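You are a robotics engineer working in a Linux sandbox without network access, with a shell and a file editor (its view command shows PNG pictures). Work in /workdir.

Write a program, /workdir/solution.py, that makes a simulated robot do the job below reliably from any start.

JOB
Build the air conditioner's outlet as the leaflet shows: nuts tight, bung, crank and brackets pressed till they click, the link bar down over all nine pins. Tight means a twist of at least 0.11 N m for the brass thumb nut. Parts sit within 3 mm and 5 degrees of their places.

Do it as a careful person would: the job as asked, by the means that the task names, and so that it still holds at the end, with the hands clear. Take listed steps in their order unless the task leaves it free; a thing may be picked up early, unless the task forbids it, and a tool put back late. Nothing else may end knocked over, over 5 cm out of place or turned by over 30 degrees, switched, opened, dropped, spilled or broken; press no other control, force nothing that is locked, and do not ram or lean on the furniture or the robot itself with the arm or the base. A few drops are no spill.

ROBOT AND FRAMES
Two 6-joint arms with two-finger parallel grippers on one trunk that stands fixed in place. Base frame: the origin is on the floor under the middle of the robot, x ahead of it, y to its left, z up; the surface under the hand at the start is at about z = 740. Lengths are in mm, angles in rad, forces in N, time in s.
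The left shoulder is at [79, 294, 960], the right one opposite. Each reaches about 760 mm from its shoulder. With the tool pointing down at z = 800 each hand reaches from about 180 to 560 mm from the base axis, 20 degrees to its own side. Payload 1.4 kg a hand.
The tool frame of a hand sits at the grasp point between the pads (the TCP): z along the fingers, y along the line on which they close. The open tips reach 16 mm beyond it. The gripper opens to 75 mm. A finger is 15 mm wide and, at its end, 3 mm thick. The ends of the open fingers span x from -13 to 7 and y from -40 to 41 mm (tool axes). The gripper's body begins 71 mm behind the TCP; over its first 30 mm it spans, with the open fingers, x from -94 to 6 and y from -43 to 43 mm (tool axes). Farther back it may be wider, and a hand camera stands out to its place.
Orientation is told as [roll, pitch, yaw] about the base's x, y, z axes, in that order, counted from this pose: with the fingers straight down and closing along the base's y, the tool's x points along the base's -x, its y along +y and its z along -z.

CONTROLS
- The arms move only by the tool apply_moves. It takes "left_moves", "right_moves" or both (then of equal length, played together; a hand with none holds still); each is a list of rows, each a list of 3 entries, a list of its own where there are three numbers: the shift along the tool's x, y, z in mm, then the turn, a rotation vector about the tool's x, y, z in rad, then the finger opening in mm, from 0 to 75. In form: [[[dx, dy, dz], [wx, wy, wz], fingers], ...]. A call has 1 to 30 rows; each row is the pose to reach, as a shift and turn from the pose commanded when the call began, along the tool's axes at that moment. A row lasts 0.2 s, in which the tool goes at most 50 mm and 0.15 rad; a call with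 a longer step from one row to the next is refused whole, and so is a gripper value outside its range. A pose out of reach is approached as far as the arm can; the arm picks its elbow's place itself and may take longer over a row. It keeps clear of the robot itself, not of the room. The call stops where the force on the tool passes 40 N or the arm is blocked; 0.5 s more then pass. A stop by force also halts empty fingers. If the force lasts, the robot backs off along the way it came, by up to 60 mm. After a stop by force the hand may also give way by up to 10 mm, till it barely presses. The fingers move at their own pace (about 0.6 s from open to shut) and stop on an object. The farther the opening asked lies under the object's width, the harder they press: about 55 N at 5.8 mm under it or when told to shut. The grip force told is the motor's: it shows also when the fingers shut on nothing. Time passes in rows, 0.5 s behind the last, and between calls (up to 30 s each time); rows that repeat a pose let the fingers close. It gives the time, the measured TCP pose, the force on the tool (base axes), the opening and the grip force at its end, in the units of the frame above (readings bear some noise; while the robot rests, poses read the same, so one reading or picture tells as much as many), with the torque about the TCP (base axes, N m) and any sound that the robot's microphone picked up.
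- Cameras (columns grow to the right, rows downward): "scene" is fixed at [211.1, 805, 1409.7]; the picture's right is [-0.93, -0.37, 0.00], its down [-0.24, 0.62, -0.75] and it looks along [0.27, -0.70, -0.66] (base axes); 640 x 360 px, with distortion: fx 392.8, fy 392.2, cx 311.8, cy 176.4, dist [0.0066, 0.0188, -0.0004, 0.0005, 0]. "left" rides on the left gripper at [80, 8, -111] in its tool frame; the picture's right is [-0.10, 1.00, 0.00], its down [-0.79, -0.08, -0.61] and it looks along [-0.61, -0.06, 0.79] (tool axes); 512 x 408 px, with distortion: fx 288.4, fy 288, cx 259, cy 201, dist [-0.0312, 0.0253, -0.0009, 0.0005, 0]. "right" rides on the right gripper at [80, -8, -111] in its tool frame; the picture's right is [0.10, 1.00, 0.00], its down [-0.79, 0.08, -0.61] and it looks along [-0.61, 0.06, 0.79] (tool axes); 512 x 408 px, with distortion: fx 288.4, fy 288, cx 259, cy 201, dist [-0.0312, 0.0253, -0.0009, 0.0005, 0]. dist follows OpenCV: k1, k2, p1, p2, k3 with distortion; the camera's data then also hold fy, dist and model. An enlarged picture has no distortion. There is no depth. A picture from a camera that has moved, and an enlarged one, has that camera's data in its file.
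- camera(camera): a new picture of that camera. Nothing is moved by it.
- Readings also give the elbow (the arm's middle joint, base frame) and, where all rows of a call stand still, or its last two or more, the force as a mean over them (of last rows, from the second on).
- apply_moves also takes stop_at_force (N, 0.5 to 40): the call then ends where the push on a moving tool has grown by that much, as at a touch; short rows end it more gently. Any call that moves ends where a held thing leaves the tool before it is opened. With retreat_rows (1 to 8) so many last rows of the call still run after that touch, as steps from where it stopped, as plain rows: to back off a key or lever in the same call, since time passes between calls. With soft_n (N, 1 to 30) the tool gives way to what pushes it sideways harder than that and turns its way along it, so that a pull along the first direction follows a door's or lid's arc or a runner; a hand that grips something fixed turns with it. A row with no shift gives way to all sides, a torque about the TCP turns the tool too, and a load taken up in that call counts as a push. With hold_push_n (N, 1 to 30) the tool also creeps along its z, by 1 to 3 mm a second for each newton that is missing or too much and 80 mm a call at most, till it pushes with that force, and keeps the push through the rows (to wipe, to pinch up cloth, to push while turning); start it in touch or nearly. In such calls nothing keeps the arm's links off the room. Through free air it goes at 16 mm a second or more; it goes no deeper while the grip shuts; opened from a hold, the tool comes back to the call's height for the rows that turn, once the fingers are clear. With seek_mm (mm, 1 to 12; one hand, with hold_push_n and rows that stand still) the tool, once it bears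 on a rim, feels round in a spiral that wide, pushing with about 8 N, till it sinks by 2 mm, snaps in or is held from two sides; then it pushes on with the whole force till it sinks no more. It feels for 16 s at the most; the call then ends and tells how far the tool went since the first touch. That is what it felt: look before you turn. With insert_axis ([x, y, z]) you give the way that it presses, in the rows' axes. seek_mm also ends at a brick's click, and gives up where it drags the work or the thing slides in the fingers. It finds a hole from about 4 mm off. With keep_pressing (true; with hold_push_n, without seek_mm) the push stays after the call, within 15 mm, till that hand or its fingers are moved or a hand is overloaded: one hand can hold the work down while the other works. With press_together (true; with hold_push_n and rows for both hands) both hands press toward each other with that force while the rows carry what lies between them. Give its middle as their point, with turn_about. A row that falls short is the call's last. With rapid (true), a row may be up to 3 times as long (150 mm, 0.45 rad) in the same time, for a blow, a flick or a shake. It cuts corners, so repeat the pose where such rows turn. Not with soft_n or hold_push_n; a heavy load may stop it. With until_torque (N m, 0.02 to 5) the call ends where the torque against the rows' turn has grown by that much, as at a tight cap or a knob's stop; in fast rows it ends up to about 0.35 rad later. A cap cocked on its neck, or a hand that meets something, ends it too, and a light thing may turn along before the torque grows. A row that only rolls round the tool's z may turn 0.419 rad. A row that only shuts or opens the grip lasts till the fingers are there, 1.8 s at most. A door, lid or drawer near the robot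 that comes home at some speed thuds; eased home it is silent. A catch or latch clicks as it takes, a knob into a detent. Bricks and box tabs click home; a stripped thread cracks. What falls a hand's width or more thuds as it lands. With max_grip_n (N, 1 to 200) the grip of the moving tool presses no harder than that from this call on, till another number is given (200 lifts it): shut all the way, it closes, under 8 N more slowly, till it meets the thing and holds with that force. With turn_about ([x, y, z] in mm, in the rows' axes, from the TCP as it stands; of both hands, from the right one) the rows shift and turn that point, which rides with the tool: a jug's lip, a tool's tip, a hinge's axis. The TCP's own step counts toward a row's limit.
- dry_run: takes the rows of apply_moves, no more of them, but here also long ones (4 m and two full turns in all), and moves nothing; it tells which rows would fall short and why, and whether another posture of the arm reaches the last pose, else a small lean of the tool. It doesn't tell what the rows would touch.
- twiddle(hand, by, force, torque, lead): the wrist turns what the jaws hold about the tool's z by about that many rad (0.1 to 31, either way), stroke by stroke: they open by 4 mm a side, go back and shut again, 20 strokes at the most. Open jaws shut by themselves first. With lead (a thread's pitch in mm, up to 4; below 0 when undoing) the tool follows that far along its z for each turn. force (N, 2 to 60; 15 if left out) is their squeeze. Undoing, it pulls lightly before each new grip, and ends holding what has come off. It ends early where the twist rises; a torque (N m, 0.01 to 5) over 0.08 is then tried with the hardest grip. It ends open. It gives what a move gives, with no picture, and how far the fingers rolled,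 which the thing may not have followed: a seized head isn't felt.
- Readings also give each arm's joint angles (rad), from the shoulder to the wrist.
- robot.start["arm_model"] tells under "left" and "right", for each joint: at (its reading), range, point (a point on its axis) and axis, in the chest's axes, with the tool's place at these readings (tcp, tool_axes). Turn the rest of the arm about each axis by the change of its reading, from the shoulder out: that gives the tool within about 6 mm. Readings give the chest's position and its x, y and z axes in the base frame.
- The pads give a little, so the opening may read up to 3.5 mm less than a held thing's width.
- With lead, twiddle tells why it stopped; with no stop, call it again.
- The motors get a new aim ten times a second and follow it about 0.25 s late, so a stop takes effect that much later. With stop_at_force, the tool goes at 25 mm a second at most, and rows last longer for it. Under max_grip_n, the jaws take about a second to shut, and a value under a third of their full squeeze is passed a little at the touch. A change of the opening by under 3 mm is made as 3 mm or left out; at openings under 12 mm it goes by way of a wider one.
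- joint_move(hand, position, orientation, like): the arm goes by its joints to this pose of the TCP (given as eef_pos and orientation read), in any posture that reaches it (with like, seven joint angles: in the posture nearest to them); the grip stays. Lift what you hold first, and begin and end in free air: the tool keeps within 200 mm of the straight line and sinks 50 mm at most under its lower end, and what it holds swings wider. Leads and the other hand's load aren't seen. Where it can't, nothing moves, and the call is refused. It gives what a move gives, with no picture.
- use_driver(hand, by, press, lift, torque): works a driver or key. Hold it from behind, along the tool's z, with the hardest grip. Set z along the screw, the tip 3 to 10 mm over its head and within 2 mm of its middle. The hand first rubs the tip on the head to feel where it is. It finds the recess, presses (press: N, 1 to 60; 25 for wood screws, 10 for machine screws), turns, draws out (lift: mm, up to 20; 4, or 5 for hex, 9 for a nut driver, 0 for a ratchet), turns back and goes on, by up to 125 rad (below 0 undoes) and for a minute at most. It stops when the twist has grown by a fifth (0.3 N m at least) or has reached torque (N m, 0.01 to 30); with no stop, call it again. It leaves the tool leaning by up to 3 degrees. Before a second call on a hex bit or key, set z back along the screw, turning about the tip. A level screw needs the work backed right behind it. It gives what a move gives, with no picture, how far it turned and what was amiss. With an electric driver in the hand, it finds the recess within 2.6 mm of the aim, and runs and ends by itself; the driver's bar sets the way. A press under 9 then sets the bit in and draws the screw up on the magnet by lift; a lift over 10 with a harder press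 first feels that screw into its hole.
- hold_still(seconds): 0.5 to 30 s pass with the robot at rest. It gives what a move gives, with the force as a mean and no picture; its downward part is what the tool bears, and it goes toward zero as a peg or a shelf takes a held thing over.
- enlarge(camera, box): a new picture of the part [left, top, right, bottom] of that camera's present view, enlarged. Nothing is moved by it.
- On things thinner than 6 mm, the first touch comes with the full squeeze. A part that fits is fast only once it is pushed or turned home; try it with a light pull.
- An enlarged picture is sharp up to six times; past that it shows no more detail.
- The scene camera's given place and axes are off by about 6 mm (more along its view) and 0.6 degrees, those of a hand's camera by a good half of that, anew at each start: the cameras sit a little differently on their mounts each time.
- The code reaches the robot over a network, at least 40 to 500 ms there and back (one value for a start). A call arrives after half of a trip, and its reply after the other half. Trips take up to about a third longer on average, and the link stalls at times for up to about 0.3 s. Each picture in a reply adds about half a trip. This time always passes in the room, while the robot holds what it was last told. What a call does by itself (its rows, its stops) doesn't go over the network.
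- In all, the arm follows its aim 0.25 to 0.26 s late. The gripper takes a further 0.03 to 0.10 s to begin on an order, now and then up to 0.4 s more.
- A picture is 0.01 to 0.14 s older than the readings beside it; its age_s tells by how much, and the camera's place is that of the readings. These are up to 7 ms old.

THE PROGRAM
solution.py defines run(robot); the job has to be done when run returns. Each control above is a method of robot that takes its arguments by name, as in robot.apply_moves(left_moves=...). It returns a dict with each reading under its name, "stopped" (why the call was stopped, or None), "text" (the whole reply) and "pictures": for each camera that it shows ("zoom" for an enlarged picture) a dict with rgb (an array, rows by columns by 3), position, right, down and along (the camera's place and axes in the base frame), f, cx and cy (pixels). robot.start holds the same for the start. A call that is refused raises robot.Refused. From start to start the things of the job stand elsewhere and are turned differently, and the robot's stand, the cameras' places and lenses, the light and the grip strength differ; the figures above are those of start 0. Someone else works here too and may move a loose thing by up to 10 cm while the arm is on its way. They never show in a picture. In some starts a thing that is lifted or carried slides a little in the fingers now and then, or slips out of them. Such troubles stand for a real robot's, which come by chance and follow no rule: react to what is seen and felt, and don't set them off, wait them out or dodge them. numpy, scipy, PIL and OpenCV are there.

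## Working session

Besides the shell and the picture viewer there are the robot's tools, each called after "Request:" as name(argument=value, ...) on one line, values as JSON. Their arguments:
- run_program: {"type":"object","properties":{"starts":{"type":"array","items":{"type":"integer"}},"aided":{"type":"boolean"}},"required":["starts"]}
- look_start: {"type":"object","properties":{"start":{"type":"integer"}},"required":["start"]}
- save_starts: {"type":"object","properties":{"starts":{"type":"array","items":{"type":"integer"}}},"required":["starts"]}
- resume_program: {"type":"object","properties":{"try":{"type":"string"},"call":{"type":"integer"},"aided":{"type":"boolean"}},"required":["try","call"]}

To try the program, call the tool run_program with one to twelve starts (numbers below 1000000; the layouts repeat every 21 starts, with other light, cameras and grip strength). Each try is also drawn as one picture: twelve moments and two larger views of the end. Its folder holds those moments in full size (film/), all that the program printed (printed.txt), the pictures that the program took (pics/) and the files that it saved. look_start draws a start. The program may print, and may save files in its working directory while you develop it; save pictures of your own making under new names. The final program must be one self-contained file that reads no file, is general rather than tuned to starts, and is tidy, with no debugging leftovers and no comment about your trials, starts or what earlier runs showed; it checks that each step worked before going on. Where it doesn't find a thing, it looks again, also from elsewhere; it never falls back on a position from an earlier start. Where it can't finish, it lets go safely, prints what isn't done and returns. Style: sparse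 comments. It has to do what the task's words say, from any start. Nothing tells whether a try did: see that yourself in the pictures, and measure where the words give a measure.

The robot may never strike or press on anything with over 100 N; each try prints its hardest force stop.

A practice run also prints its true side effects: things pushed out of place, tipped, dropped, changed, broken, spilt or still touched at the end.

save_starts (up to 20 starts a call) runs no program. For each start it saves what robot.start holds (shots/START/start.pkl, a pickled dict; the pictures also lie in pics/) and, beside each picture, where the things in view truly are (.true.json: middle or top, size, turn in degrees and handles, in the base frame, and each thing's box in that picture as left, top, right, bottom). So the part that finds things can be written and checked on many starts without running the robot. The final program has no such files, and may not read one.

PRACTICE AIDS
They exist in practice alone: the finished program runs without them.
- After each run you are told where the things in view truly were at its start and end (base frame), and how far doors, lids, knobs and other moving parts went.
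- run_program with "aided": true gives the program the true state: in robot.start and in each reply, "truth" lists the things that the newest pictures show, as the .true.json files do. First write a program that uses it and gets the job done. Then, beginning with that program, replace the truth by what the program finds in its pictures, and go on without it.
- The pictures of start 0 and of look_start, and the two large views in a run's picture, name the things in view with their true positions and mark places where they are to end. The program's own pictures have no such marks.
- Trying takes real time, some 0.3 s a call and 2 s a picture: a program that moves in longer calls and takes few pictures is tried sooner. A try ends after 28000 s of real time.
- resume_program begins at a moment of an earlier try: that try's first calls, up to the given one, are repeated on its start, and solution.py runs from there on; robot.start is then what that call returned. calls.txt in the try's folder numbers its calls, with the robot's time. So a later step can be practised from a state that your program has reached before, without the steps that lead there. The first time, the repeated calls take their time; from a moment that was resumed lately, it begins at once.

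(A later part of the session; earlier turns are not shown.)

```bash
cd /workdir; cat src/job.py
```

```text
# ---------------------------------------------------------------- the job

PARKED = ((220, 500, 990), 30)
FINGER_VIEWS = (((420, 100, 900), -10, 10), ((400, 200, 900), -30, 10), ((440, 40, 900), -20, 20))
SURVEY = (((400, 150, 980), -10, 10), ((480, 40, 1000), -50, 20, 20), ((450, 250, 1000), -60, 10, 10),
          ((400, 170, 990), -80, -10, 10), ((310, 240, 990), -40), ((215, 200, 980), -90),
          ((420, 440, 1010), -80, -20, 10), ((460, 390, 990), 110, -10, -10), ((370, 320, 980), 120, 0, -10),
          ((215, 330, 980), 90))
SNAP_TRAVEL = {BUNG: 4.5, CRANK: 3.0, BRACKET: 3.0}
# Where a hole is sought, along and across the camera's line of sight, which the pictures tell least about.
NUDGES = ((0, 0), (0, 0), (-2.2, 0), (1.8, 0), (-4.4, 0), (0, 1.3), (0, -1.3), (3.8, 0), (-1, 0))
# Sideways shift and rise, counted from the rim, of a part that feels for its hole.
SPIRAL = ([((0.5 + i / 18) * circle(1, 6)[i % 6], 0.5 - i / 8) for i in range(24)] +
          [(np.zeros(2), z) for z in (-3, -3.7, -4.4, -5, -5.1, -5)])
# A nut is drawn up to this twist, in turns of so many degrees, once it is no higher than this over its seat.
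TIGHT, WRENCHES, SNUG_AT = 0.18, (11, 16, 24), 1.8
AXES = np.vstack([np.eye(3), -np.eye(3)])


class Trouble(Exception):
    """Something didn't go as it was meant to."""


def mirrored(hand, p, yaw, pitch=0, roll=0):
    s = SIDE[hand]
    return aimed((p[0], p[1] * s, p[2]), yaw * s, pitch, roll * s)


def surroundings(kind, T, margin):
    box = np.stack(np.meshgrid(*zip(kind.low - margin, kind.high + margin)), -1).reshape(-1, 3)
    return apply(T, box)


def misfit(kind, T, goal):
    """How far the part's foot lies beside its goal and over it, each at worst."""
    foot = level(oblong(kind.low[0], kind.high[0], kind.low[1], kind.high[1]) * (1 if kind in (BAR, LOUVRE) else 0.5), 0)
    d = apply(T, foot) - apply(goal, foot)
    return np.hypot(d[:, 0], d[:, 1]).max(), d[:, 2].max()


def in_place(kind, T, seat):
    d = inv(seat) @ T
    yaw = wrap(heading(d) / DEG, kind.turn) if kind.turn else 0
    beside, over = misfit(kind, d, rot_z(heading(d) - yaw * DEG))
    if kind is LOUVRE:
        # Once it is down between the brackets' prongs, it can be off only lengthwise.
        return abs(d[0, 3]) < 2.7 and beside < 8 and over < 7
    return beside < 2.7 and over < 2.5 + LEFT_AT[NUT] * (kind is NUT) and abs(yaw) < 4 and tilt(d) < 4.5 * DEG


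class Job:
    def __init__(self, robot):
        self.belief = Belief(robot.start)
        self.scene = Scene(self.belief)
        self.planner, self.refused = Planner(self.scene), robot.Refused
        self.arms = {hand: Arm(robot, hand, self.belief) for hand in SIDE}
        self.lost, self.searches = collections.defaultdict(list), -1
        self.busy = sorted(SIDE, key=lambda hand: abs(self.arms[hand].read[1, 3]))

    # ------------------------------------------------------------ getting about

    def use(self, hand):
        """That arm, with the other one out of its way."""
        for other in [h for h in self.busy if h != hand]:
            self.travel(self.arms[other], mirrored(other, *PARKED), 75)
            self.busy.remove(other)
        self.busy = [hand] * (hand is not None)
        return self.arms.get(hand)

    def travel(self, arm, T, opening=None):
        for _ in range(3):
            way = self.planner.way(arm, T, opening or 0)
            if arm.swing(way[:-1]) and arm.swing(way[-1:], 4, opening):
                return arm.trim()
            if arm.held:
                self.check_load(arm)
        raise Trouble('the arm was stopped on its way')

    def go(self, arm, T, step, stir=0, **how):
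        if not arm.line(T, step, stir, **how):
            if arm.held:
                self.check_load(arm)
            raise Trouble('the arm was stopped')

    def hover(self, arm, T, step=6, **how):
        self.go(arm, T, step, 6, **how)
        if arm.force[2] < 4:
            arm.trim()

    def hit(self, arm, T):
        """Brings the tool to T, and rather a little too low than too high."""
        lower = 0.0
        for _ in range(4):
            miss = (arm.pose() - T)[:3, 3]
            if np.hypot(*miss[:2]) < 0.9 and -1.5 < miss[2] < 0.4 + lower / 2:
                return
            lower = np.clip(lower + 0.6 * miss[2], 0, 1.5)
            self.go(arm, raised(T, -lower), 2, 5)

    # ------------------------------------------------------------ looking

    def calibrate(self, arm):
        for view in FINGER_VIEWS:
            self.travel(arm, mirrored(arm.hand, *view), 75)
            views = [arm.look()] + [arm.look(apply(arm.pose(), [(0, y, 4)]), 4) for y in (-38, 38)]
            if self.belief.match_fingers(arm.hand, views):
                return
        raise Trouble('the fingers do not show in their camera')

    def survey(self, first=False):
        views = []
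        for hand in sorted(SIDE, key=lambda h: h not in self.busy):
            arm = self.use(hand)
            if first:
                self.calibrate(arm)
            for view in SURVEY:
                self.travel(arm, mirrored(hand, *view), 75)
                views.append(arm.look())
        self.scene.study(views)
        if self.scene.base is None:
            raise Trouble('the base was not found')

    def approach(self, hand, p, which=0, wide=False):
        """Brings a camera, if it can be that hand's, close to p; which tells from which side."""
        options = []
        for hand in sorted(SIDE, key=lambda h: h != hand):
            if len(options) <= which:
                options += [(hand, T) for T in self.planner.vantages(hand, p, wide)]
        if not options:
            raise Trouble('no camera gets near enough')
        hand, T = options[which % len(options)]
        arm = self.use(hand)
        self.travel(arm, T, 75)
        return arm

    def spot(self, view, board, slip=None, but=None):
        """Whether the board shows in the picture; where the louvre hides the base, the link bar stands in for it."""
        good = False
        if board.kind is BASE and any(t.held or t.seat is not None for t in self.scene.all(LOUVRE)):
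            for bar in [t for t in self.scene.all(BAR) if t.seat is not None and t is not but]:
                self.belief.put(bar, board.T @ bar.seat, (0.7, 0.5, 0.5, 1, 0.2, 0.15), board.T, board)
                good = self.scene.see(view, bar, 0.7).good
                self.belief.forget(bar)
        return self.scene.see(view, board, 0.6, None if good else slip).good or good

    def sight(self, arm, board):
        """Makes sure of where the base or a block lies; says whether it shows from here, about where it was."""
        self.belief.loosen(board, (1.5, 1.5, 0, 0, 0, 0.5))
        if self.spot(arm.look(), board, (8, 8, 0, 0, 0, 3)):
            return True
        for view in SURVEY[:4]:
            self.travel(arm, mirrored(arm.hand, *view))
            view = arm.look()
            if self.scene.see(view, board, 0.8, (8, 8, 0, 0, 0, 3)).good:
                break
            if self.scene.find_large(board.kind, [view], 0.6) and self.scene.see(view, board, 0.65).good:
                break
        return False

    def inspect(self, thing, hand):
        """Makes sure where and how a loose part lies; what isn't plain must be borne out from another side."""
        kind, guessed = thing.kind, False
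        for which in range(4 if kind in SMALL else 2):
            arm = self.approach(hand, thing.middle(), which)
            view = arm.look()
            self.scene.review(view)
            if thing not in self.scene.things:
                break
            if kind in SMALL:
                view = arm.look(thing.middle() + (kind.radius + 18) * AXES, 4)
            if thing.lodged or kind not in SMALL:
                self.belief.loosen(thing, (2, 2, 0.2, 0.3, 0.3, 4) if kind in SMALL else (4, 4, 1, 0.5, 0.3, 1))
            if (thing.lodged or kind not in SMALL or guessed) and self.scene.see(view, thing, 0.62 if guessed else 0.7).good:
                return
            guessed = kind in SMALL and self.scene.examine(view, thing)
            if guessed and (thing.worth > 1.25 or which == 3):
                return
        self.scene.mistaken.append((kind, thing.middle()))
        self.scene.forget(thing)
        raise Trouble('the %s is not where it seemed to be' % kind.name)

    def search(self, kind):
        """Looks for a missing part, first around where one was lost."""
        for p in self.lost[kind][::-1][:2] * 2:
            if self.scene.missing(kind):
                self.searches += 1
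                view = self.approach(nearest_hand(p), p, self.searches % 4, True).look()
                self.scene.review(view)
                if kind in SMALL:
                    self.scene.find_small([view], True)
                else:
                    any(self.scene.find_large(kind, [view], 0.7, fallen) for fallen in (None, 6, 28, 62))
        if not self.scene.loose(kind):
            self.survey()

    def check_load(self, arm, view=None, touched=True):
        """Sees how the part sits in the fingers now; it turns far only where it has touched something."""
        thing = arm.held
        if arm.dropped or arm.width < arm.grip_width / 2:
            self.belief.reframe(thing, arm.hand, arm.q, arm.pose(), False)
            self.scene.forget(thing)
            arm.held = None
            arm.line(raised(arm.pose(), 30), 8, 2)
            raise Trouble('the %s has slipped out of the fingers' % thing.kind.name)
        view = view or arm.look(surroundings(thing.kind, arm.pose() @ thing.T, 8))
        self.belief.loosen(thing, (0.15, 0.05, 0.15, 0.1, 0.4, 0.1), np.zeros(3))
        return self.scene.see(view, thing, 0.5, (3, 0.3, 3, 1, 8 if touched else 3, 1))

    def read_seat(self, arm, thing, guess):
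        """Where the part sits on the base as this camera sees it, or None if it doesn't show there."""
        base, kind = self.scene.base, thing.kind
        view = arm.look(surroundings(kind, base.T @ guess, 16), 4)
        self.spot(view, base, but=thing)
        spread = (1.5, 1.5, 3, 1.5, 1.5, 4 if kind.turn else 0.1) if kind in SMALL else (1.5, 1.5, 3, 2, 0.8, 0.4)
        self.belief.put(thing, base.T @ guess, spread, base.T, base)
        found = self.scene.see(view, thing, 0.6, (0, 0, 0, 0, 0, 20) if kind in (VANE, CRANK) else None)
        return inv(base.T) @ thing.T if found.good else None

    def measure(self, hand, thing, guess, seat):
        """The part's pose on the base; a doubtful one is looked at again from elsewhere."""
        sits = None
        for which in range(-1, 3):
            p = apply(self.scene.base.T @ guess, thing.kind.middle)
            if which >= 0 or hand in self.busy and self.arms[hand].sees(p):
                arm = self.arms[hand] if which < 0 else self.approach(hand, p, which)
                seen = self.read_seat(arm, thing, guess) if self.sight(arm, self.scene.base) else None
                if seen is not None and (sits is not None or in_place(thing.kind, seen, seat)):
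                    return seen
                sits = sits if seen is None else seen
        return sits

    # ------------------------------------------------------------ picking and placing

    def pick(self, arm, thing, leg):
        kind, grip = thing.kind, thing.T @ leg.G
        opening = self.planner.opening(thing, grip, leg.first_clear)
        clear = apply(thing.T, kind.shape.corners)[:, 2].max() - apply(grip, CLOUD)[:, 2].min() + 5
        self.travel(arm, raised(grip, clear + 25), min(leg.width + 40, 75))
        for rise in (clear, 0):
            found = self.scene.see(arm.look(surroundings(kind, thing.T, 15), 4), thing, 0.45)
            if found.shown and not found.good:
                raise Trouble('the %s does not lie as it did' % kind.name)
            if rise:
                self.hover(arm, raised(thing.T @ leg.G, rise), 12, opening=opening)
        self.go(arm, thing.T @ leg.G, 5, 6)
        self.scene.see(arm.look(surroundings(kind, thing.T, 8)), thing)
        self.hit(arm, thing.T @ leg.G)
        self.belief.reframe(thing, arm.hand, arm.q, arm.pose(), True)
        arm.held, arm.dropped, thing.lodged = thing, False, False
        arm.fingers(0, max_grip_n=200)
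        arm.grip_width = arm.width
        centre = apply(thing.T, leg.centre)
        thing.T = shift(y=-centre[1]) @ thing.T
        self.belief.loosen(thing, (0.4, 0.2, 0.4, 1, 2, 1.5), centre)
        if not -3.6 < arm.width - leg.width < 1.5 or arm.width < 0.7:
            self.release(arm, max(leg.first_clear, arm.width))
            raise Trouble('the fingers did not close on the %s' % kind.name)
        start = arm.pose()
        self.go(arm, raised(start, 14), 3.5)
        self.go(arm, raised(start, 40), 13, 2)
        found = self.check_load(arm)
        if found.amount > 25 and found.score < 0.25:
            self.go(arm, raised(start, 14), 13)
            arm.line(start, 3.5, 2)
            self.release(arm, leg.first_clear)
            raise Trouble('the %s has turned in the fingers' % kind.name)

    def release(self, arm, clear):
        thing, T = arm.held, arm.pose()
        self.belief.reframe(thing, arm.hand, arm.q, T, False)
        self.belief.loosen(thing, (1, 1, 2, 2, 2, 2 * bool(thing.kind.turn)))
        arm.held = None
        arm.fingers(self.planner.opening(thing, T, clear), 2)
        arm.line(raised(T, 35), 7, 2)

    def watch(self, arm, anchor, goal, touched=False):
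        """One picture of the held part together with where it is to go."""
        thing = arm.held
        view = arm.look(np.vstack([surroundings(thing.kind, T, 14) for T in (arm.pose() @ thing.T, goal)]), 3.5)
        if anchor:
            self.spot(view, anchor)
        self.check_load(arm, view, touched)

    def place(self, arm, site, onto):
        """Lowers the held part onto the site, or into it."""
        thing, kind, entry = arm.held, arm.held.kind, site.entry
        seated = site.anchor is self.scene.base
        clicks = seated and kind in CLICKING
        last = SNAP_TRAVEL[kind] if clicks else LEFT_AT[kind] - 0.7 if seated else 0.3
        nudge = np.zeros(2)

        def goal(rise=0.0, aside=0.0):
            return shift(*nudge + aside) @ self.planner.world(site) @ shift(z=rise) @ onto

        def aim(*how):
            return goal(*how) @ inv(thing.T)

        def offset():
            return misfit(kind, arm.pose() @ thing.T, goal())

        def depth():
            with self.belief.trial():
                self.belief.loosen(site.anchor, (2, 2, 3, 1, 1, 1), goal()[:3, 3])
                self.watch(arm, site.anchor, goal(), True)
                beside, over = offset()
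            return entry - over, beside

        def arrive():
            for _ in range(2):
                if not self.planner.possible(arm, aim(last)):
                    raise Trouble('the %s does not get to its place as it is held' % kind.name)
                self.travel(arm, raised(aim(), entry + 25))
< truncated lines 315-340 >
... or clicks and kind is BUNG and sunk > 0.3 and beside < 2.5
            if not inside and sunk > 1.2:
                arm.line(aim(entry - dip - 2.5), 1.5, 3)
                inside = depth()[0] > max(3.5, sunk + 1.2)
            if inside:
                arm.line(aim(last), 2, 3)
                thing.fast = clicks and arm.press((arm.pose() @ thing.T)[:3, 3], 35, SNAP_TRAVEL[kind] + 1)
                if thing.fast or not clicks:
                    return
            misses, presses = misses + (not inside), presses + bool(inside)
            self.go(arm, aim(entry + 6), 3)
            self.hover(arm, arm.spun(aim(entry + 12), 0.006), 3)
            if not self.sight(arm, site.anchor):
                arrive()
        raise Trouble('the %s does not go in' % kind.name)

    def leave(self, arm, leg):
        thing, site = arm.held, leg.site
        self.place(arm, site, leg.onto)
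        self.release(arm, leg.last_clear)
        thing.lodged = site.entry > 0
        if thing.lodged:
            T = self.planner.world(site)
            self.belief.put(thing, T @ leg.onto, (0.5, 0.5, 0.4, 0.4, 0.4, 2), T, site.anchor)

    def put_down(self, arm, leg, home, spare_seats):
        """Leaves the held part in a safe place, or else on what lies under it."""
        for refuge in self.planner.refuges(arm, leg, home, spare_seats):
            with contextlib.suppress(Trouble):
                return self.leave(arm, refuge)
            if not arm.held:
                return
        relief, T = self.planner.relief(), arm.pose()
        height = min(relief.over(apply(T @ arm.held.T, arm.held.kind.shape.points), 0), relief.room(T[None], arm.width)[0])
        arm.line(raised(T, -max(height, 0)), 4, 3)
        self.release(arm, leg.first_clear)

    def carry(self, thing, leg, spare_seats):
        """One pick and place."""
        arm, home = self.use(leg.hand), self.planner.home(thing)
        try:
            self.pick(arm, thing, leg)
            arm.clicked = False
            self.leave(arm, leg)
        except Trouble:
            self.planner.shun(leg)
            if arm.held:
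                self.put_down(arm, leg, home, spare_seats)
            raise

    def drag(self, thing):
        """Hooks the shut fingertips behind the thing and draws it over the table, if there is a way to."""
        plan = self.planner.pull(thing, self.planner.shifts(thing))
        if plan is None:
            return False
        hand, T, stroke = plan
        arm, touch = self.use(hand), inv(thing.T) @ T
        arm.fingers(0)
        self.travel(arm, raised(T, 25))
        for rise in (10, 0):
            self.scene.see(arm.look(surroundings(thing.kind, thing.T, 15), 4), thing)
            self.hover(arm, raised(thing.T @ touch, rise))
        T = raised(thing.T @ touch, -5)
        if arm.line(T, 2, 4):
            arm.line(pose(stroke) @ T, 3, 4)
        arm.line(raised(arm.pose(), 30), 5, 2)
        self.lost[thing.kind].append(thing.middle() + stroke / 2)
        self.scene.forget(thing)
        return True

    def slide(self, far):
        """Takes hold of the base and slides it that much nearer, if there is a way to."""
        base, plan = self.scene.base, self.planner.haul(far)
        if plan is None:
            return False
        hand, G, width = plan
        arm, opening = self.use(hand), self.planner.opening(base, base.T @ G, width)
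        arm.fingers(opening)
        self.travel(arm, raised(base.T @ G, 45))
        for rise in (18, 0):
            if not self.sight(arm, base):
                raise Trouble('the base does not lie as it did')
            self.hover(arm, raised(base.T @ G, rise))
        self.hit(arm, base.T @ G)
        arm.fingers(0, max_grip_n=200)
        goal = T = shift(-far) @ base.T @ G
        for _ in range(3 * (abs(arm.width - width) < 4)):
            if not arm.line(T, 3, 4) or gap(goal, arm.pose())[0] < 2.5:
                break
            T = shift(*np.clip(goal - arm.pose(), -8, 8)[:2, 3]) @ T
        if abs(arm.width - width) < 4:
            self.belief.put(base, shift(*(arm.pose() - base.T @ G)[:2, 3]) @ base.T, (5, 5, 0.2, 0.05, 0.05, 3))
        arm.line(arm.pose(), 3, 3)
        arm.fingers(opening, 2)
        arm.line(raised(arm.pose(), 45), 6, 2)
        self.sight(arm, base)
        for other in self.scene.all(RACK) + self.scene.loose(BAR) + self.scene.loose(LOUVRE):
            self.scene.forget(other)
        self.survey()
        return True

    def make_room(self):
        """The base is best moved while it is still bare."""
        for spare in (32, 0, 0, 0):
            try:
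                far = self.planner.late_shortfall(spare)
                if not far or not self.slide(far + 8):
                    return
            except Trouble as trouble:
                print('again:', trouble)

    def way_out(self, thing, goal, spare_seats):
        """Where no usual grip serves: the leg of a rougher one, or None once the base or the part has been drawn nearer."""
        far = self.planner.shortfall(thing, goal)
        if far and self.slide(far + 8):
            return None
        leg = thing.kind in SMALL and self.planner.rough_leg(thing)
        if not leg and self.drag(thing):
            return None
        leg = leg or self.planner.leg(thing, goal, spare_seats, give=6.0)
        if leg is None:
            raise Trouble('no grip reaches the %s and its place' % thing.kind.name)
        return leg

    # ------------------------------------------------------------ nuts

    def tighten(self, nut, seat):
        """Runs the nut down in light strokes, then draws it tight."""
        base = self.scene.base
        plan = self.planner.stroke(nut, apply(base.T @ seat, (0, 0, NUT_GRIP)))
        if plan is None:
            raise Trouble('there is no room to turn the nut')
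        hand, pitch, pad, first, last = plan
        arm, height = self.use(hand), (nut.seat - seat)[2, 3]

        def stud():
            return (base.T @ seat)[:2, 3]

        def grip(yaw, at, lower=0.0):
            return aimed((*at, TABLE + seat[2, 3] + height + NUT_GRIP - lower), yaw, pitch) @ pose(-pad)

        def sweep(a, b, step):
            return np.linspace(a, b, math.ceil(abs(a - b) / step) + 1)[1:]

        def sight():
            nonlocal height
            if not self.sight(arm, base):
                raise Trouble('the base does not lie as it did')
            sits = self.read_seat(arm, nut, raised(seat, height))
            self.belief.forget(nut)
            if sits is not None:
                height = (sits - seat)[2, 3]
            nut.seat = raised(seat, height)

        def let_go():
            arm.fingers(NUT_OPENING, 2)
            arm.line(raised(arm.pose(), 30), 8, 2)

        def seize(around):
            """Shuts the fingers lightly on the nut; they come down anew unless they are around it already."""
            for _ in range(3):
                if not around:
                    self.travel(arm, raised(grip(first, stud()), 25), NUT_OPENING)
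                    sight()
                self.hover(arm, grip(first, stud()), 5)
                sight()
                if gap(arm.pose(), grip(first, stud()))[0] < 5:
                    self.hit(arm, grip(first, stud()))
                    if arm.fingers(0, max_grip_n=20) and 16.3 < arm.width < 20.5:
                        return
                let_go()
                around = False
            raise Trouble('the fingers did not close on the nut')

        def swung(since):
            return abs(wrap(heading(base.T) - since)) > 2.5 * DEG

        def wrench(yaws, at):
            """Turns on with the hardest grip, leaning on the nut to hold the base; says whether the twist has risen enough."""
            def leaning(yaw, push):
                q = joints(hand, arm.aim(grip(yaw, at)))
                return forward(hand, q + push * arm.leverage(q, vec(*at, TABLE + seat[2, 3])) * self.belief.flex(hand))

            before = heading(base.T)
            arm.fingers(0, max_grip_n=200)
            arm.play([leaning(yaws[0], push) for push in (3, 6, 9, 11, 12, 13, 14)])
            arm.play([leaning(yaw, 14) for yaw in yaws], until_torque=TIGHT)
            tight = 'torque grew' in arm.reply['text'] or arm.reply[hand + '_ft_torque'][2] > 1.5 * TIGHT
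            let_go()
            self.sight(arm, base)
            return tight or swung(before)

        at, drift, facing, spans = None, np.zeros(2), heading(base.T), []
        for _ in range(int(3600 / (first - last)) + 8):
            seize(at is not None)
            if at is not None:
                # A stroke that dragged the base is steered the other way next time; one that swung it met a snug nut.
                drift = np.clip(drift + 0.6 * (stud() - at), -3, 3)
                spans = spans or list(WRENCHES) * bool(swung(facing) and height < SNUG_AT)
            at, facing, now = stud(), heading(base.T), first
            if not spans:
                free = arm.play([arm.aim(grip(yaw, at - drift * (first - yaw) / (first - last), (first - yaw) / 360))
                                 for yaw in sweep(first, last, 7)], until_torque=TIGHT / 2)
                now = first - wrap(first - heading(arm.pose() @ DOWN) / DEG - 90, 360) - 90
                height -= (first - now) / 360
                spans = list(WRENCHES) * bool(not free and height < SNUG_AT)
            if spans and (now == first or now - spans[0] > last):
                nut.fast, at = wrench(sweep(now + 1.5, max(now - spans.pop(0), last), 1.5), at), None
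                if nut.fast:
                    return
            else:
                arm.fingers(NUT_OPENING)
                arm.play([arm.aim(grip(yaw, stud())) for yaw in sweep(now, first, 7.5)])
        raise Trouble('the nut does not come tight')

    # ------------------------------------------------------------ steps

    def occupant(self, task):
        return next((t for t in self.scene.all(task.kind) if t.seat is not None and gap(t.seat, task.seat)[0] < 12), None)

    def done(self, task):
        thing = self.occupant(task)
        return thing is not None and (thing.fast or task.kind not in CLICKING + (NUT,))

    def target(self, task):
        """The task's seat; the crank's follows the motor, which has some play on its studs."""
        motor = self.occupant(TASKS[1])
        if task.kind is CRANK and motor:
            self.settle(nearest_hand(motor.middle()), motor, motor.seat, motor.seat)
            return shift(*motor.seat[:2, 3], task.seat[2, 3])
        return task.seat

    def settle(self, hand, thing, guess, seat):
        """Measures a part on the base, and counts it as fitted or as loose."""
        thing.seat = guess
        sits = self.measure(hand, thing, guess, seat)
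        held_fast = thing.fast or thing.kind is MOTOR and any(nut.fast for nut in self.scene.all(NUT))
        if not held_fast and (sits is None or not in_place(thing.kind, sits, seat)):
            thing.seat, thing.lodged = None, sits is not None
            self.belief.put(thing, self.scene.base.T @ (guess if sits is None else sits), (1, 1, 1, 1, 1, 2), on=self.scene.base)
            raise Trouble('the %s does not sit in its place' % thing.kind.name)
        thing.seat = guess if sits is None else sits
        self.belief.forget(thing)

    def choose(self, kind, goal):
        """The loose part to take next, and a hand to look at it: one that lies on the base or will be hidden behind it goes first."""
        options = []
        for thing in self.scene.loose(kind):
            leg = self.planner.leg(thing, goal, detours=False)
            far = gap(thing.T, self.planner.world(goal))[0]
            in_way = any(t.kind is BASE and inside > -10 for t, inside in self.scene.beneath(thing.middle()))
            p, base = thing.middle(), self.scene.base.T
            behind = p[0] > base[0, 3] and abs(apply(inv(base), p)[0]) < BASE.high[0]
            hand = leg.hand if leg else nearest_hand(p)
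            options.append(((leg.cost if leg else 50) + far / 500 - 200 * in_way - 100 * behind, thing, hand))
        return min(options, key=lambda o: o[0])[1:]

    def fit(self, task):
        kind, thing, troubles = task.kind, None, 0
        goal = Site(self.target(task), self.scene.base, task.entry, 0)
        spare = [t.seat for t in TASKS if t.kind is kind and t is not task and not self.occupant(t)]
        self.planner.shunned.clear()
        for _ in range(24):
            try:
                if kind is NUT and self.occupant(task):
                    self.tighten(self.occupant(task), task.seat)
                if self.done(task) or troubles > 8:
                    break
                if thing not in self.scene.things:
                    self.search(kind)
                    if not self.scene.loose(kind):
                        raise Trouble('no %s is to be seen' % kind.name)
                    thing, hand = self.choose(kind, goal)
                self.inspect(thing, hand)
                leg = self.planner.leg(thing, goal, spare) or self.way_out(thing, goal, spare)
                if leg is None:
                    continue
                hand = leg.hand
                self.carry(thing, leg, spare)
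                if leg.site is goal:
                    self.settle(hand, thing, raised(goal.T @ leg.onto, LEFT_AT[NUT] * (kind is NUT)), task.seat)
            except Trouble as trouble:
                print('again:', trouble)
                troubles += 1
                if thing and thing not in self.scene.things:
                    self.lost[kind].append(vec(*thing.middle()[:2], TABLE))
                    thing = None
        if not self.done(task):
            raise Trouble('the %s could not be fitted' % kind.name)

    def recheck(self, kind):
        """Parts that only stand in their holes may have been turned or lifted since; says whether all still sit."""
        tasks = [t for t in TASKS if t.kind is kind]
        for task in tasks:
            thing = self.occupant(task)
            try:
                self.settle(self.busy[0], thing, thing.seat, task.seat)
            except Trouble as trouble:
                print('again:', trouble)
        return all(map(self.done, tasks))

    def assemble(self):
        """Takes the steps that are open; says whether the earlier ones have held."""
        for task in [t for t in TASKS if not self.done(t)]:
            if task.kind is BAR and not self.recheck(VANE):
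                return False
            self.fit(task)
        return self.recheck(BAR)

    def run(self):
        try:
            self.use(None)
            self.survey(True)
            self.make_room()
            any(self.assemble() for _ in range(6))
        except (Trouble, self.refused) as trouble:
            print('stopped:', trouble)
        for task in TASKS:
            if not self.done(task):
                print('not done:', task.kind.name)
        self.use(None)


def run(robot):
    Job(robot).run()
```

```bash
cd /workdir; sed -n 312,343p src/job.py; cat src/dbg.py
```

```text
                if not self.planner.possible(arm, aim(last)):
                    raise Trouble('the %s does not get to its place as it is held' % kind.name)
                self.travel(arm, raised(aim(), entry + 25))
                if not site.anchor or self.sight(arm, site.anchor):
                    return
            raise Trouble('the %s does not lie as it did' % site.anchor.kind.name)

        arrive()
        self.watch(arm, site.anchor, goal())
        if not entry:
            self.hover(arm, raised(aim(), 8), 8)
            self.watch(arm, site.anchor, goal())
            return arm.line(raised(aim(), -0.7), 1.5, 3)
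        misses = presses = 0
        while misses < len(NUDGES) and presses < 3 and self.planner.possible(arm, aim(last)):
            ray = unit((goal() - aim() @ self.belief.mount(arm.hand))[:2, 3])
            nudge = NUDGES[misses] @ vec(ray, (-ray[1], ray[0]))
            for _ in range(3):
                command = arm.aim(aim(entry + 3))
                self.hover(arm, aim(entry + 3))
                self.watch(arm, site.anchor, goal(), misses + presses > 0)
                if gap(command, arm.aim(aim(entry + 3)))[0] < 1.5 and offset()[0] < 2:
                    break
            if misses + presses:
                arm.play([arm.aim(aim(entry + rise, aside)) for aside, rise in SPIRAL])
            dip = 5 if kind in SMALL else 8
            arm.line(aim(entry - dip), 1.5, 3)
            sunk, beside = depth()
            inside = sunk > 3 or clicks and kind is BUNG and sunk > 0.3 and beside < 2.5
            if not inside and sunk > 1.2:
                arm.line(aim(entry - dip - 2.5), 1.5, 3)
                inside = depth()[0] > max(3.5, sunk + 1.2)


# ---- debug
import time as _time, traceback as _tb, pickle as _pk
np.set_printoptions(precision=1,suppress=True,linewidth=200)
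_OUT=open('out.txt','w'); _N=dict(pic=0,t=0,call=0,job=None); _print=print
def say(*a): _print('%4.0f c%d'%(_N['t'],_N['call']),*a,file=_OUT,flush=True)
def print(*a): say('PRINT',*a); _print(*a)
def _p(T): return '%s y%.0f t%.0f'%(T[:3,3],heading(T)/DEG,tilt(T)/DEG)
def _wrap(cls,name,before=None,after=None):
    f=getattr(cls,name)
    def g(*a,**k):
        if before: before(*a,**k)
        r=f(*a,**k)
        if after: after(r,*a,**k)
        return r
    setattr(cls,name,g)
def _note(r,arm,reply):
    _N['t']=reply['time']; _N['call']+=reply is not arm.robot.start
    ex=[l[:150] for l in reply['text'].split('\n') if not l.startswith(('left_','right_','chest','time','left joints','right joints','stops so far','picture','Picture')) and reply is not arm.robot.start]
    if ex or _N.get('press'): say('    !',arm.hand[0],'F',arm.force,'M',np.array(reply[arm.hand+'_ft_torque']).round(2).tolist(),'z%.1f'%arm.pose()[2,3],'w',arm.width,*ex)
_wrap(Arm,'note',None,_note)
class _TimeUp(BaseException): pass
def _look(v,arm,*a,**k):
    _N['pic']+=1; _N['call']+=1; v.n=_N['pic']; v.items=[]
    if v.n>_N.get('limit',900): raise _TimeUp()
_FITS=[]
_wrap(Arm,'look',None,_look)
def _snap(v):
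    im=(255*(v.raw[:,:,::-1]/255.)**.75).astype(np.uint8)
    for uv,good in v.items:
        for p in uv[::2]: cv2.circle(im,tuple(np.round(p*8).astype(int)),5,(0,255,0) if good else (0,0,255),-1,cv2.LINE_AA,3)
    cv2.putText(im,str(v.n),(4,400),0,.6,(0,255,255),1); cv2.imwrite('v%03d.jpg'%v.n,im,[cv2.IMWRITE_JPEG_QUALITY,80])
def _see(f,S,v,t,least=.55,slip=None):
    if _N.get('quiet') or least==0: return
    T=v.T@inv(S.belief.mount(v.hand))@t.T if t.held else t.T
    _C=inv(v.T); _FITS.append(dict(n=v.n,kind=t.kind.name,held=t.held,C=_C@(v.T@inv(S.belief.mount(v.hand))@f.T if t.held else f.T),cam=v.T,mount=S.belief.mount(v.hand),hand=v.hand,opening=v.opening,score=f.score,amount=f.amount,good=f.good,
        screens=[(next((k.name for k in KINDS if k.shape is s),'beam'),_C@To) for s,To in (() if t.held else S.screens(v,t,T))]))
    v.items.append((edge_points(t.kind.shape,v,T,screens=() if t.held else S.screens(v,t,T))[1],f.good)); _snap(v)
    say('    v%d'%v.n,'held' if t.held else 'see',t.kind.name,'%.2f/%d s%.0f'%(f.score,f.amount,f.surprise),f.update[2]/MM_DEG,'' if f.good else 'BAD')
_wrap(Scene,'see',None,_see)
def _study(r,S,V):
    _N['quiet']=0
    for t in S.things: say('  thing',t.kind.name,_p(t.T),'w%.2f'%t.worth)
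_wrap(Scene,'study',lambda *a:_N.update(quiet=1),_study)
_wrap(Scene,'examine',None,lambda r,S,v,t:say('  examine',t.kind.name,r,_p(t.T),'w%.2f'%t.worth))
_wrap(Scene,'forget',lambda S,t:say('  forget',t.kind.name,_p(t.T)))
_wrap(Belief,'match_fingers',None,lambda r,B,h,V:say('fingers',h,r,B.x[B.part(h,B.MOUNT)]/MM_DEG))
_wrap(Job,'fit',lambda J,t:say('FIT',t.kind.name,t.seat[:3,3],'cpu%.0f'%_time.process_time()),lambda r,J,t:say('FITTED',t.kind.name,'base',_p(J.scene.base.T)))
_wrap(Job,'carry',lambda J,t,l,*_:say(' carry',t.kind.name,l.hand,'w%.1f cost%.1f'%(l.width,l.cost),'from',_p(t.T@l.G),'to',_p(J.planner.world(l.site)@l.onto@l.G),l.site.anchor.kind.name if l.site.anchor else 'table'))
_wrap(Job,'place',lambda J,a,s,o:say(' place w',a.width,a.reply[a.hand+'_grip_force']),lambda r,J,a,s,o:say(' placed F',a.force))
_wrap(Job,'release',lambda J,a,c:say('   release w',a.width))
_wrap(Job,'pick',None,lambda r,J,a,t,l:say(' picked inhand',log(t.T@l.G)/MM_DEG))
_wrap(Arm,'trim',lambda a:say('      trim',(a.spun(a.read,a.ahead-a.lead)-a.sent)[:3,3],'%.1f'%(gap(a.read,a.sent)[1]/DEG)))
_wrap(Job,'read_seat',None,lambda r,J,a,t,g:say(' measure',t.kind.name,*([None] if r is None else (r[:3,3],Rotation.from_matrix(r[:3,:3]).as_euler('zyx',True)[::-1])),'ray',unit(apply(inv(J.scene.base.T)@a.pose(),(80,0,-111))-g[:3,3])*10,'base',J.scene.base.T[:2,3],'%.1f'%(heading(J.scene.base.T)/DEG)))
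_wrap(Planner,'stroke',None,lambda r,*a:say(' stroke',r))
_wrap(Arm,'press',lambda *a:_N.update(press=1),lambda *a:_N.update(press=0))
_wrap(Job,'put_down',lambda *a:say(' put_back'))
_wrap(Planner,'refuges',None,lambda r,P,*a:say(' refuges',[(_p(P.world(l.site)),l.site.entry,round(l.cost,1)) for l in r]))
_wrap(Planner,'haul',None,lambda r,P,far:say(' haul',far,r and (r[0],_p(P.scene.base.T@r[1]),r[2])))
_wrap(Job,'slide',lambda *a:_N.update(press=1),lambda *a:_N.update(press=0))
_wrap(Job,'survey',lambda *a:_N.update(press=0))
_wrap(Job,'watch',None,lambda r,J,a,an,g,*_:say('     at',(a.pose()@a.held.T-g)[:3,3],Rotation.from_matrix((a.pose()@a.held.T@inv(g))[:3,:3]).as_rotvec()/DEG,'F',a.force))
_misfit=misfit
def misfit(k,T,g):
    r=_misfit(k,T,g); say('   misfit',np.array(r)); return r
_play=Arm.play
def _pl(a,poses,opening=None,**how):
    r=_play(a,poses,opening,**how)
    if 'until_torque' in how: say('   turn',how,r,len(poses),'F',a.force,'M',a.reply[a.hand+'_ft_torque'],'w',a.width,a.reply[a.hand+'_grip_force'],'yaw%.0f'%(heading(a.pose()@DOWN)/DEG))
    return r
Arm.play=_pl
def run(robot):
    J=_N['job']=Job(robot)
    only=ONLY(robot.start) if 'ONLY' in globals() else None
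    if only and isinstance(only[0],str): EXPERIMENT(J,only[0]); only=only[1:]
    if only:
        keep=[id(z) for i in only for z in STEPS[i][1]]; fit0=J.fit; J.fit=lambda t: fit0(t) if id(t.seat) in keep else True; rc=J.recheck; J.recheck=lambda k: rc(k) if {4,5,6}<=set(only) else True
    fit1=J.fit
    def fit2(t):
        try: fit1(t)
        except Trouble:
            if t.kind not in (BUNG,NUT,BRACKET): raise
            print('SKIPPED',t.kind.name)
    J.fit=fit2
    try: J.run()
    except _TimeUp: print('TIME UP')
    except Exception: say(_tb.format_exc()); _print(_tb.format_exc()[-300:])
    _pk.dump(_FITS,open('fits.pkl','wb')); say('scales',J.belief.x[84:]*100)
    say('END cpu%.0f'%_time.process_time())
_leg=Planner.leg
_wrap(Planner,'shortfall',lambda *a:_N.update(nodump=1),lambda r,*a:(say(' shortfall',r),_N.update(nodump=0)))
_wrap(Planner,'pull',None,lambda r,P,t,m:say(' pull',t.kind.name,len(m),r and (r[0],_p(r[1]),r[2])))
_wrap(Job,'drag',lambda *a:_N.update(press=1),lambda *a:_N.update(press=0))
_wrap(Job,'search',lambda J,k:J.scene.missing(k) and say(' search',k.name),None)
def _lg(P,thing,goal,spare=(),detours=True,give=0):
    r=_leg(P,thing,goal,spare,detours,give)
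    if r is None and detours and not _N.get('nodump'): _pk.dump((P.belief.x,[(t.kind.name,t.T,t.seat,t is thing) for t in P.scene.things],P.scene.bare,P.scene.strange,P.scene.outline,goal.T),open('nogrip%d.pkl'%_N['call'],'wb'))
    return r
Planner.leg=_lg
```

```bash
cd /workdir; cat src/arm.py; for s in 63 64 65 66 67 68 69 70 71 72 73 74; do echo == $s; grep -E "PRINT" runs/028_start$s/out.txt | cut -c1-130 | head -14; done
```

```text
# ---------------------------------------------------------------- one arm

STIFFNESS = vec(300, 420, 380, 14, 13, 10.2)
SCATTER = np.diag((vec(0.6, 0.6, 0.9, 0.25, 0.25, 0.25) * MM_DEG) ** 2)
PLAY, NEAR_ENOUGH = 0.0025, 0.0007


class Arm:
    """Moves one hand to true poses and takes its pictures.

    The first joint has play: read and sent tell where its link stands, and its motor is led by that much."""

    def __init__(self, robot, hand, belief):
        self.robot, self.hand, self.belief = robot, hand, belief
        self.clicked = self.dropped = False
        self.link = read_joints(hand, robot.start)[0]
        self.note(robot.start)
        self.sent, self.lead, self.doubt = self.read, self.ahead, 2 * SCATTER
        self.opening = 75.0
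        self.held = None

    def note(self, reply):
        self.reply = reply
        self.clicked |= 'snap' in reply['text']
        self.dropped |= 'left the tool' in reply['text']
        read, self.q = read_pose(self.hand, reply), read_joints(self.hand, reply)
        motor = joints(self.hand, read)[0]
        self.q[0] = self.link = np.clip(self.link, motor - PLAY, motor + PLAY)
        self.ahead = motor - self.link
        self.read = self.spun(read, -self.ahead)
        self.width = reply[self.hand + '_opening']
        self.force = vec(*reply[self.hand + '_force'])

    def spun(self, T, angle):
        return about(root(self.hand), vec(0, 0, 0, 0, 0, angle)) @ T

    def pose(self):
        return self.read @ self.belief.error(self.hand, self.q)

    def aim(self, T):
        """The pose to command so that the hand truly comes to T."""
        q = self.q
        for _ in range(4):
            R = T @ inv(self.belief.error(self.hand, q))
            q = joints(self.hand, R)
        return forward(self.hand, q)

    def play(self, poses, opening=None, **how):
        """Commands these poses, a row each; says whether the hand got through them."""
        if opening is not None:
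            self.opening = float(min(max(opening, 0), 75))
        poses = [T for A, B in zip([self.sent] + poses, poses) for T in between(A, B, 45, 0.14)]
        for chunk in (poses[i:i + 30] for i in range(0, len(poses), 30)):
            origin, steps, link = self.spun(self.sent, self.lead), [], self.link
            self.lead = 0.0
            for T, turn in zip(chunk, joints(self.hand, np.array(chunk))[:, 0]):
                if abs(turn - link) > NEAR_ENOUGH:
                    if (turn - link) * self.lead < 0:
                        self.link = link
                    self.lead, link = math.copysign(PLAY, turn - link), turn
                steps.append(log(inv(origin) @ self.spun(T, self.lead)))
            for a, b in zip(steps, steps[1:]):
                turn = np.linalg.norm(b[3:])
                if turn > 2 and a[3:] @ b[3:] < 0:
                    b[3:] *= 1 - 2 * math.pi / turn
            rows = [[s[:3].tolist(), s[3:].tolist(), self.opening] for s in steps]
            self.note(self.robot.apply_moves(**{self.hand + '_moves': rows}, **how))
            if self.reply['stopped'] or 'out of reach' in self.reply['text']:
                self.sent, self.lead, self.doubt = self.read, self.ahead, 4 * SCATTER
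                return not self.reply['stopped'] and gap(self.read, chunk[-1])[0] < 3
            J = carried(np.eye(3), self.sent[:3, 3], chunk[-1][:3, 3])
            self.sent, self.doubt = chunk[-1], J @ self.doubt @ J.T + 0.02 * SCATTER
        return True

    def trim(self):
        """Rows count from the last command, which isn't told; a hand at rest in free air shows it."""
        read = self.spun(self.read, self.ahead - self.lead)
        miss = np.concatenate([(read - self.sent)[:3, 3], log(read @ inv(self.sent))[3:]])
        if miss @ np.linalg.solve(self.doubt + SCATTER, miss) > 50:
            self.doubt = self.doubt + np.outer(miss, miss)
        gain = self.doubt @ np.linalg.inv(self.doubt + SCATTER)
        self.sent = about(self.sent[:3, 3], gain @ miss) @ self.sent
        self.doubt = self.doubt - gain @ self.doubt

    def stir(self, T, rows):
        """Rows that barely move: the motors close in on their aim only while it changes."""
        return [raised(T, 0.1 * (i % 2)) for i in range(rows, 0, -1)][1:] + [T] if rows else []

    def line(self, T, step=25.0, stir=0, opening=None, **how):
        B = self.aim(T)
        return self.play(between(self.sent, B, step, step / 150) + self.stir(B, stir), opening, **how)

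    def swing(self, qs, stir=0, opening=None):
        """Goes by the joints through the postures qs."""
        poses, qa = [], joints(self.hand, self.sent)
        for qb in qs:
            far, turn = np.max([gap(forward(self.hand, qa + (qb - qa) * t), forward(self.hand, qa + (qb - qa) * (t + 0.1)))
                                for t in np.arange(10) / 10], 0)
            n = int(max(far / 4.0, turn / 0.0135)) + 1
            poses += [forward(self.hand, qa + (qb - qa) * (i + 1) / n) for i in range(n)]
            qa = qb
        return not poses or self.play(poses + self.stir(poses[-1], stir), opening)

    def fingers(self, opening, rows=1, **how):
        return self.play([self.sent] * rows, opening, **how)

    def leverage(self, q, point):
        """The joints' torques for a push of one newton straight down at the point."""
        _, points, axes = joint_lines(self.hand, q)
        return -np.cross(axes, point - points)[:, 2] / 1000

    def press(self, point, most, travel):
        """Pushes straight down at the point, ever harder, till a snap is heard. Joints and links give
        way aslant, so each joint is led on by as much as it will yield."""
        rest, flex = self.sent, self.belief.flex(self.hand)
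        torque = self.leverage(joints(self.hand, rest), point)
        local = apply(inv(self.pose()), point)
        drive, sunk, push = 0.0, 0.0, max(self.force[2], 0)

        def lean(wanted):
            nonlocal drive, push
            drive += 0.6 * (wanted - push)
            ok = self.swing([joints(self.hand, raised(rest, -sunk)) + torque * (drive / STIFFNESS + wanted * flex)])
            push = max(self.force[2], 0)
            return ok

        for _ in range(30):
            if self.clicked or push > most or not lean(min(push + 6, most + 2)):
                break
            true = forward(self.hand, joints(self.hand, self.read) - torque * push * flex)
            sunk = np.clip(apply(rest, local)[2] - apply(true, local)[2], 0, travel)
        if not self.reply['stopped']:
            for _ in range(6):
                if push > 3.5:
                    lean(max(push - 15, 0) * 0.8)
        return self.clicked

    def sees(self, p):
        local = apply(inv(self.pose() @ self.belief.mount(self.hand)), p)
        return 60 < local[2] < 260 and (np.abs(local[:2]) < vec(0.65, 0.5) * local[2]).all()

    def look(self, points=None, most=5.0):
        """A picture; with points, one enlarged as far as they all stay in it."""
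        zoom = 1.0
        if points is not None:
            local = apply(inv(self.pose() @ self.belief.mount(self.hand)), points)
            uv = np.clip(local[:, :2] / np.maximum(local[:, 2:], 20) * self.lens[0] + self.lens[1], 0, self.lens[2])
            zoom = min(most, (self.lens[2] / (np.ptp(uv, axis=0) + 1)).min())
        if zoom < 1.25:
            picture = self.robot.camera(camera=self.hand)['pictures'][self.hand]
        else:
            half = self.lens[2] / 2 / zoom
            middle = np.clip((uv.min(0) + uv.max(0)) / 2, half, self.lens[2] - half)
            box = np.concatenate([middle - half, middle + half]).tolist()
            picture = self.robot.enlarge(camera=self.hand, box=box)['pictures']['zoom']
        view = View(picture, self.belief.mount(self.hand))
        view.hand, view.q, view.read, view.opening, view.load = self.hand, self.q, self.read, self.width, self.held
        view.blocked = silhouette(gripper_solids(self.width), view, np.eye(4), 2 + zoom)
        self.belief.move_to(self.hand, self.q)
        view.T = self.belief.camera(view)
        return view

    @property
    def lens(self):
        picture = self.robot.start['pictures'][self.hand]
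        return picture['f'], vec(picture['cx'], picture['cy']), vec(*picture['rgb'].shape[1::-1])
== 63
== 64
== 65
 481 c229 PRINT again: the bung does not go in
1464 c646 PRINT again: the crank is not where it seemed to be
1468 c648 PRINT again: the crank is not where it seemed to be
1921 c869 PRINT again: the fingers did not close on the vane
1926 c872 PRINT again: the vane is not where it seemed to be
2003 c909 PRINT again: the vane is not where it seemed to be
2033 c920 PRINT again: the vane is not where it seemed to be
2406 c1101 PRINT again: no vane is to be seen
2523 c1151 PRINT again: no vane is to be seen
2642 c1201 PRINT again: no vane is to be seen
2758 c1251 PRINT again: no vane is to be seen
2876 c1301 PRINT again: no vane is to be seen
2993 c1351 PRINT again: no vane is to be seen
3110 c1401 PRINT again: no vane is to be seen
== 66
 221 c110 PRINT again: the bung is not where it seemed to be
1969 c1103 PRINT again: no grip reaches the bracket and its place
1977 c1106 PRINT again: no grip reaches the bracket and its place
1984 c1109 PRINT again: no grip reaches the bracket and its place
1991 c1112 PRINT again: no grip reaches the bracket and its place
1998 c1115 PRINT again: no grip reaches the bracket and its place
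2005 c1118 PRINT again: no grip reaches the bracket and its place
2013 c1121 PRINT again: no grip reaches the bracket and its place
2020 c1124 PRINT again: no grip reaches the bracket and its place
2027 c1127 PRINT again: no grip reaches the bracket and its place
2027 c1127 PRINT SKIPPED bracket
2198 c1239 PRINT not done: bracket
== 67
1655 c863 PRINT again: the vane has slipped out of the fingers
== 68
1258 c563 PRINT again: the base does not lie as it did
1565 c694 PRINT again: the vane does not go in
2091 c925 PRINT again: the vane does not go in
2294 c1026 PRINT again: the vane does not go in
2471 c1103 PRINT again: the vane does not go in
2618 c1171 PRINT again: the vane does not go in
2805 c1262 PRINT again: the vane does not sit in its place
2870 c1293 PRINT again: the vane is not where it seemed to be
3080 c1382 PRINT again: the vane is not where it seemed to be
3605 c1619 PRINT again: the vane does not sit in its place
3659 c1651 PRINT again: the vane is not where it seemed to be
3722 c1677 PRINT again: the vane does not lie as it did
3770 c1697 PRINT again: the vane does not lie as it did
3783 c1705 PRINT again: no grip reaches the vane and its place
== 69
1385 c722 PRINT again: the vane does not get to its place as it is held
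== 70
1067 c521 PRINT again: the crank is not where it seemed to be
== 71
== 72
== 73
 338 c174 PRINT again: the bung does not go in
 471 c227 PRINT again: the base does not lie as it did
 492 c239 PRINT again: the bung is not where it seemed to be
 587 c284 PRINT again: no bung is to be seen
 688 c330 PRINT again: no bung is to be seen
 787 c376 PRINT again: no bung is to be seen
 888 c422 PRINT again: no bung is to be seen
 988 c468 PRINT again: no bung is to be seen
1089 c514 PRINT again: no bung is to be seen
1089 c514 PRINT SKIPPED bung
1155 c540 PRINT again: the fingers did not close on the motor
1195 c559 PRINT again: the fingers did not close on the motor
1314 c608 PRINT again: the base does not lie as it did
1436 c655 PRINT again: the base does not lie as it did
== 74
 694 c332 PRINT again: the nut has turned in the fingers
1792 c907 PRINT again: the link bar does not go in
1993 c1006 PRINT again: the link bar does not go in
2200 c1109 PRINT again: the link bar does not go in
2401 c1208 PRINT again: the link bar does not go in
2602 c1307 PRINT again: the link bar does not go in
2807 c1409 PRINT again: the link bar does not go in
3005 c1506 PRINT again: the link bar does not go in
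3205 c1605 PRINT again: the link bar does not go in
3412 c1707 PRINT again: the link bar does not go in
3412 c1707 PRINT stopped: the link bar could not be fitted
3412 c1707 PRINT not done: link bar
3412 c1707 PRINT not done: bracket
3412 c1707 PRINT not done: bracket
```

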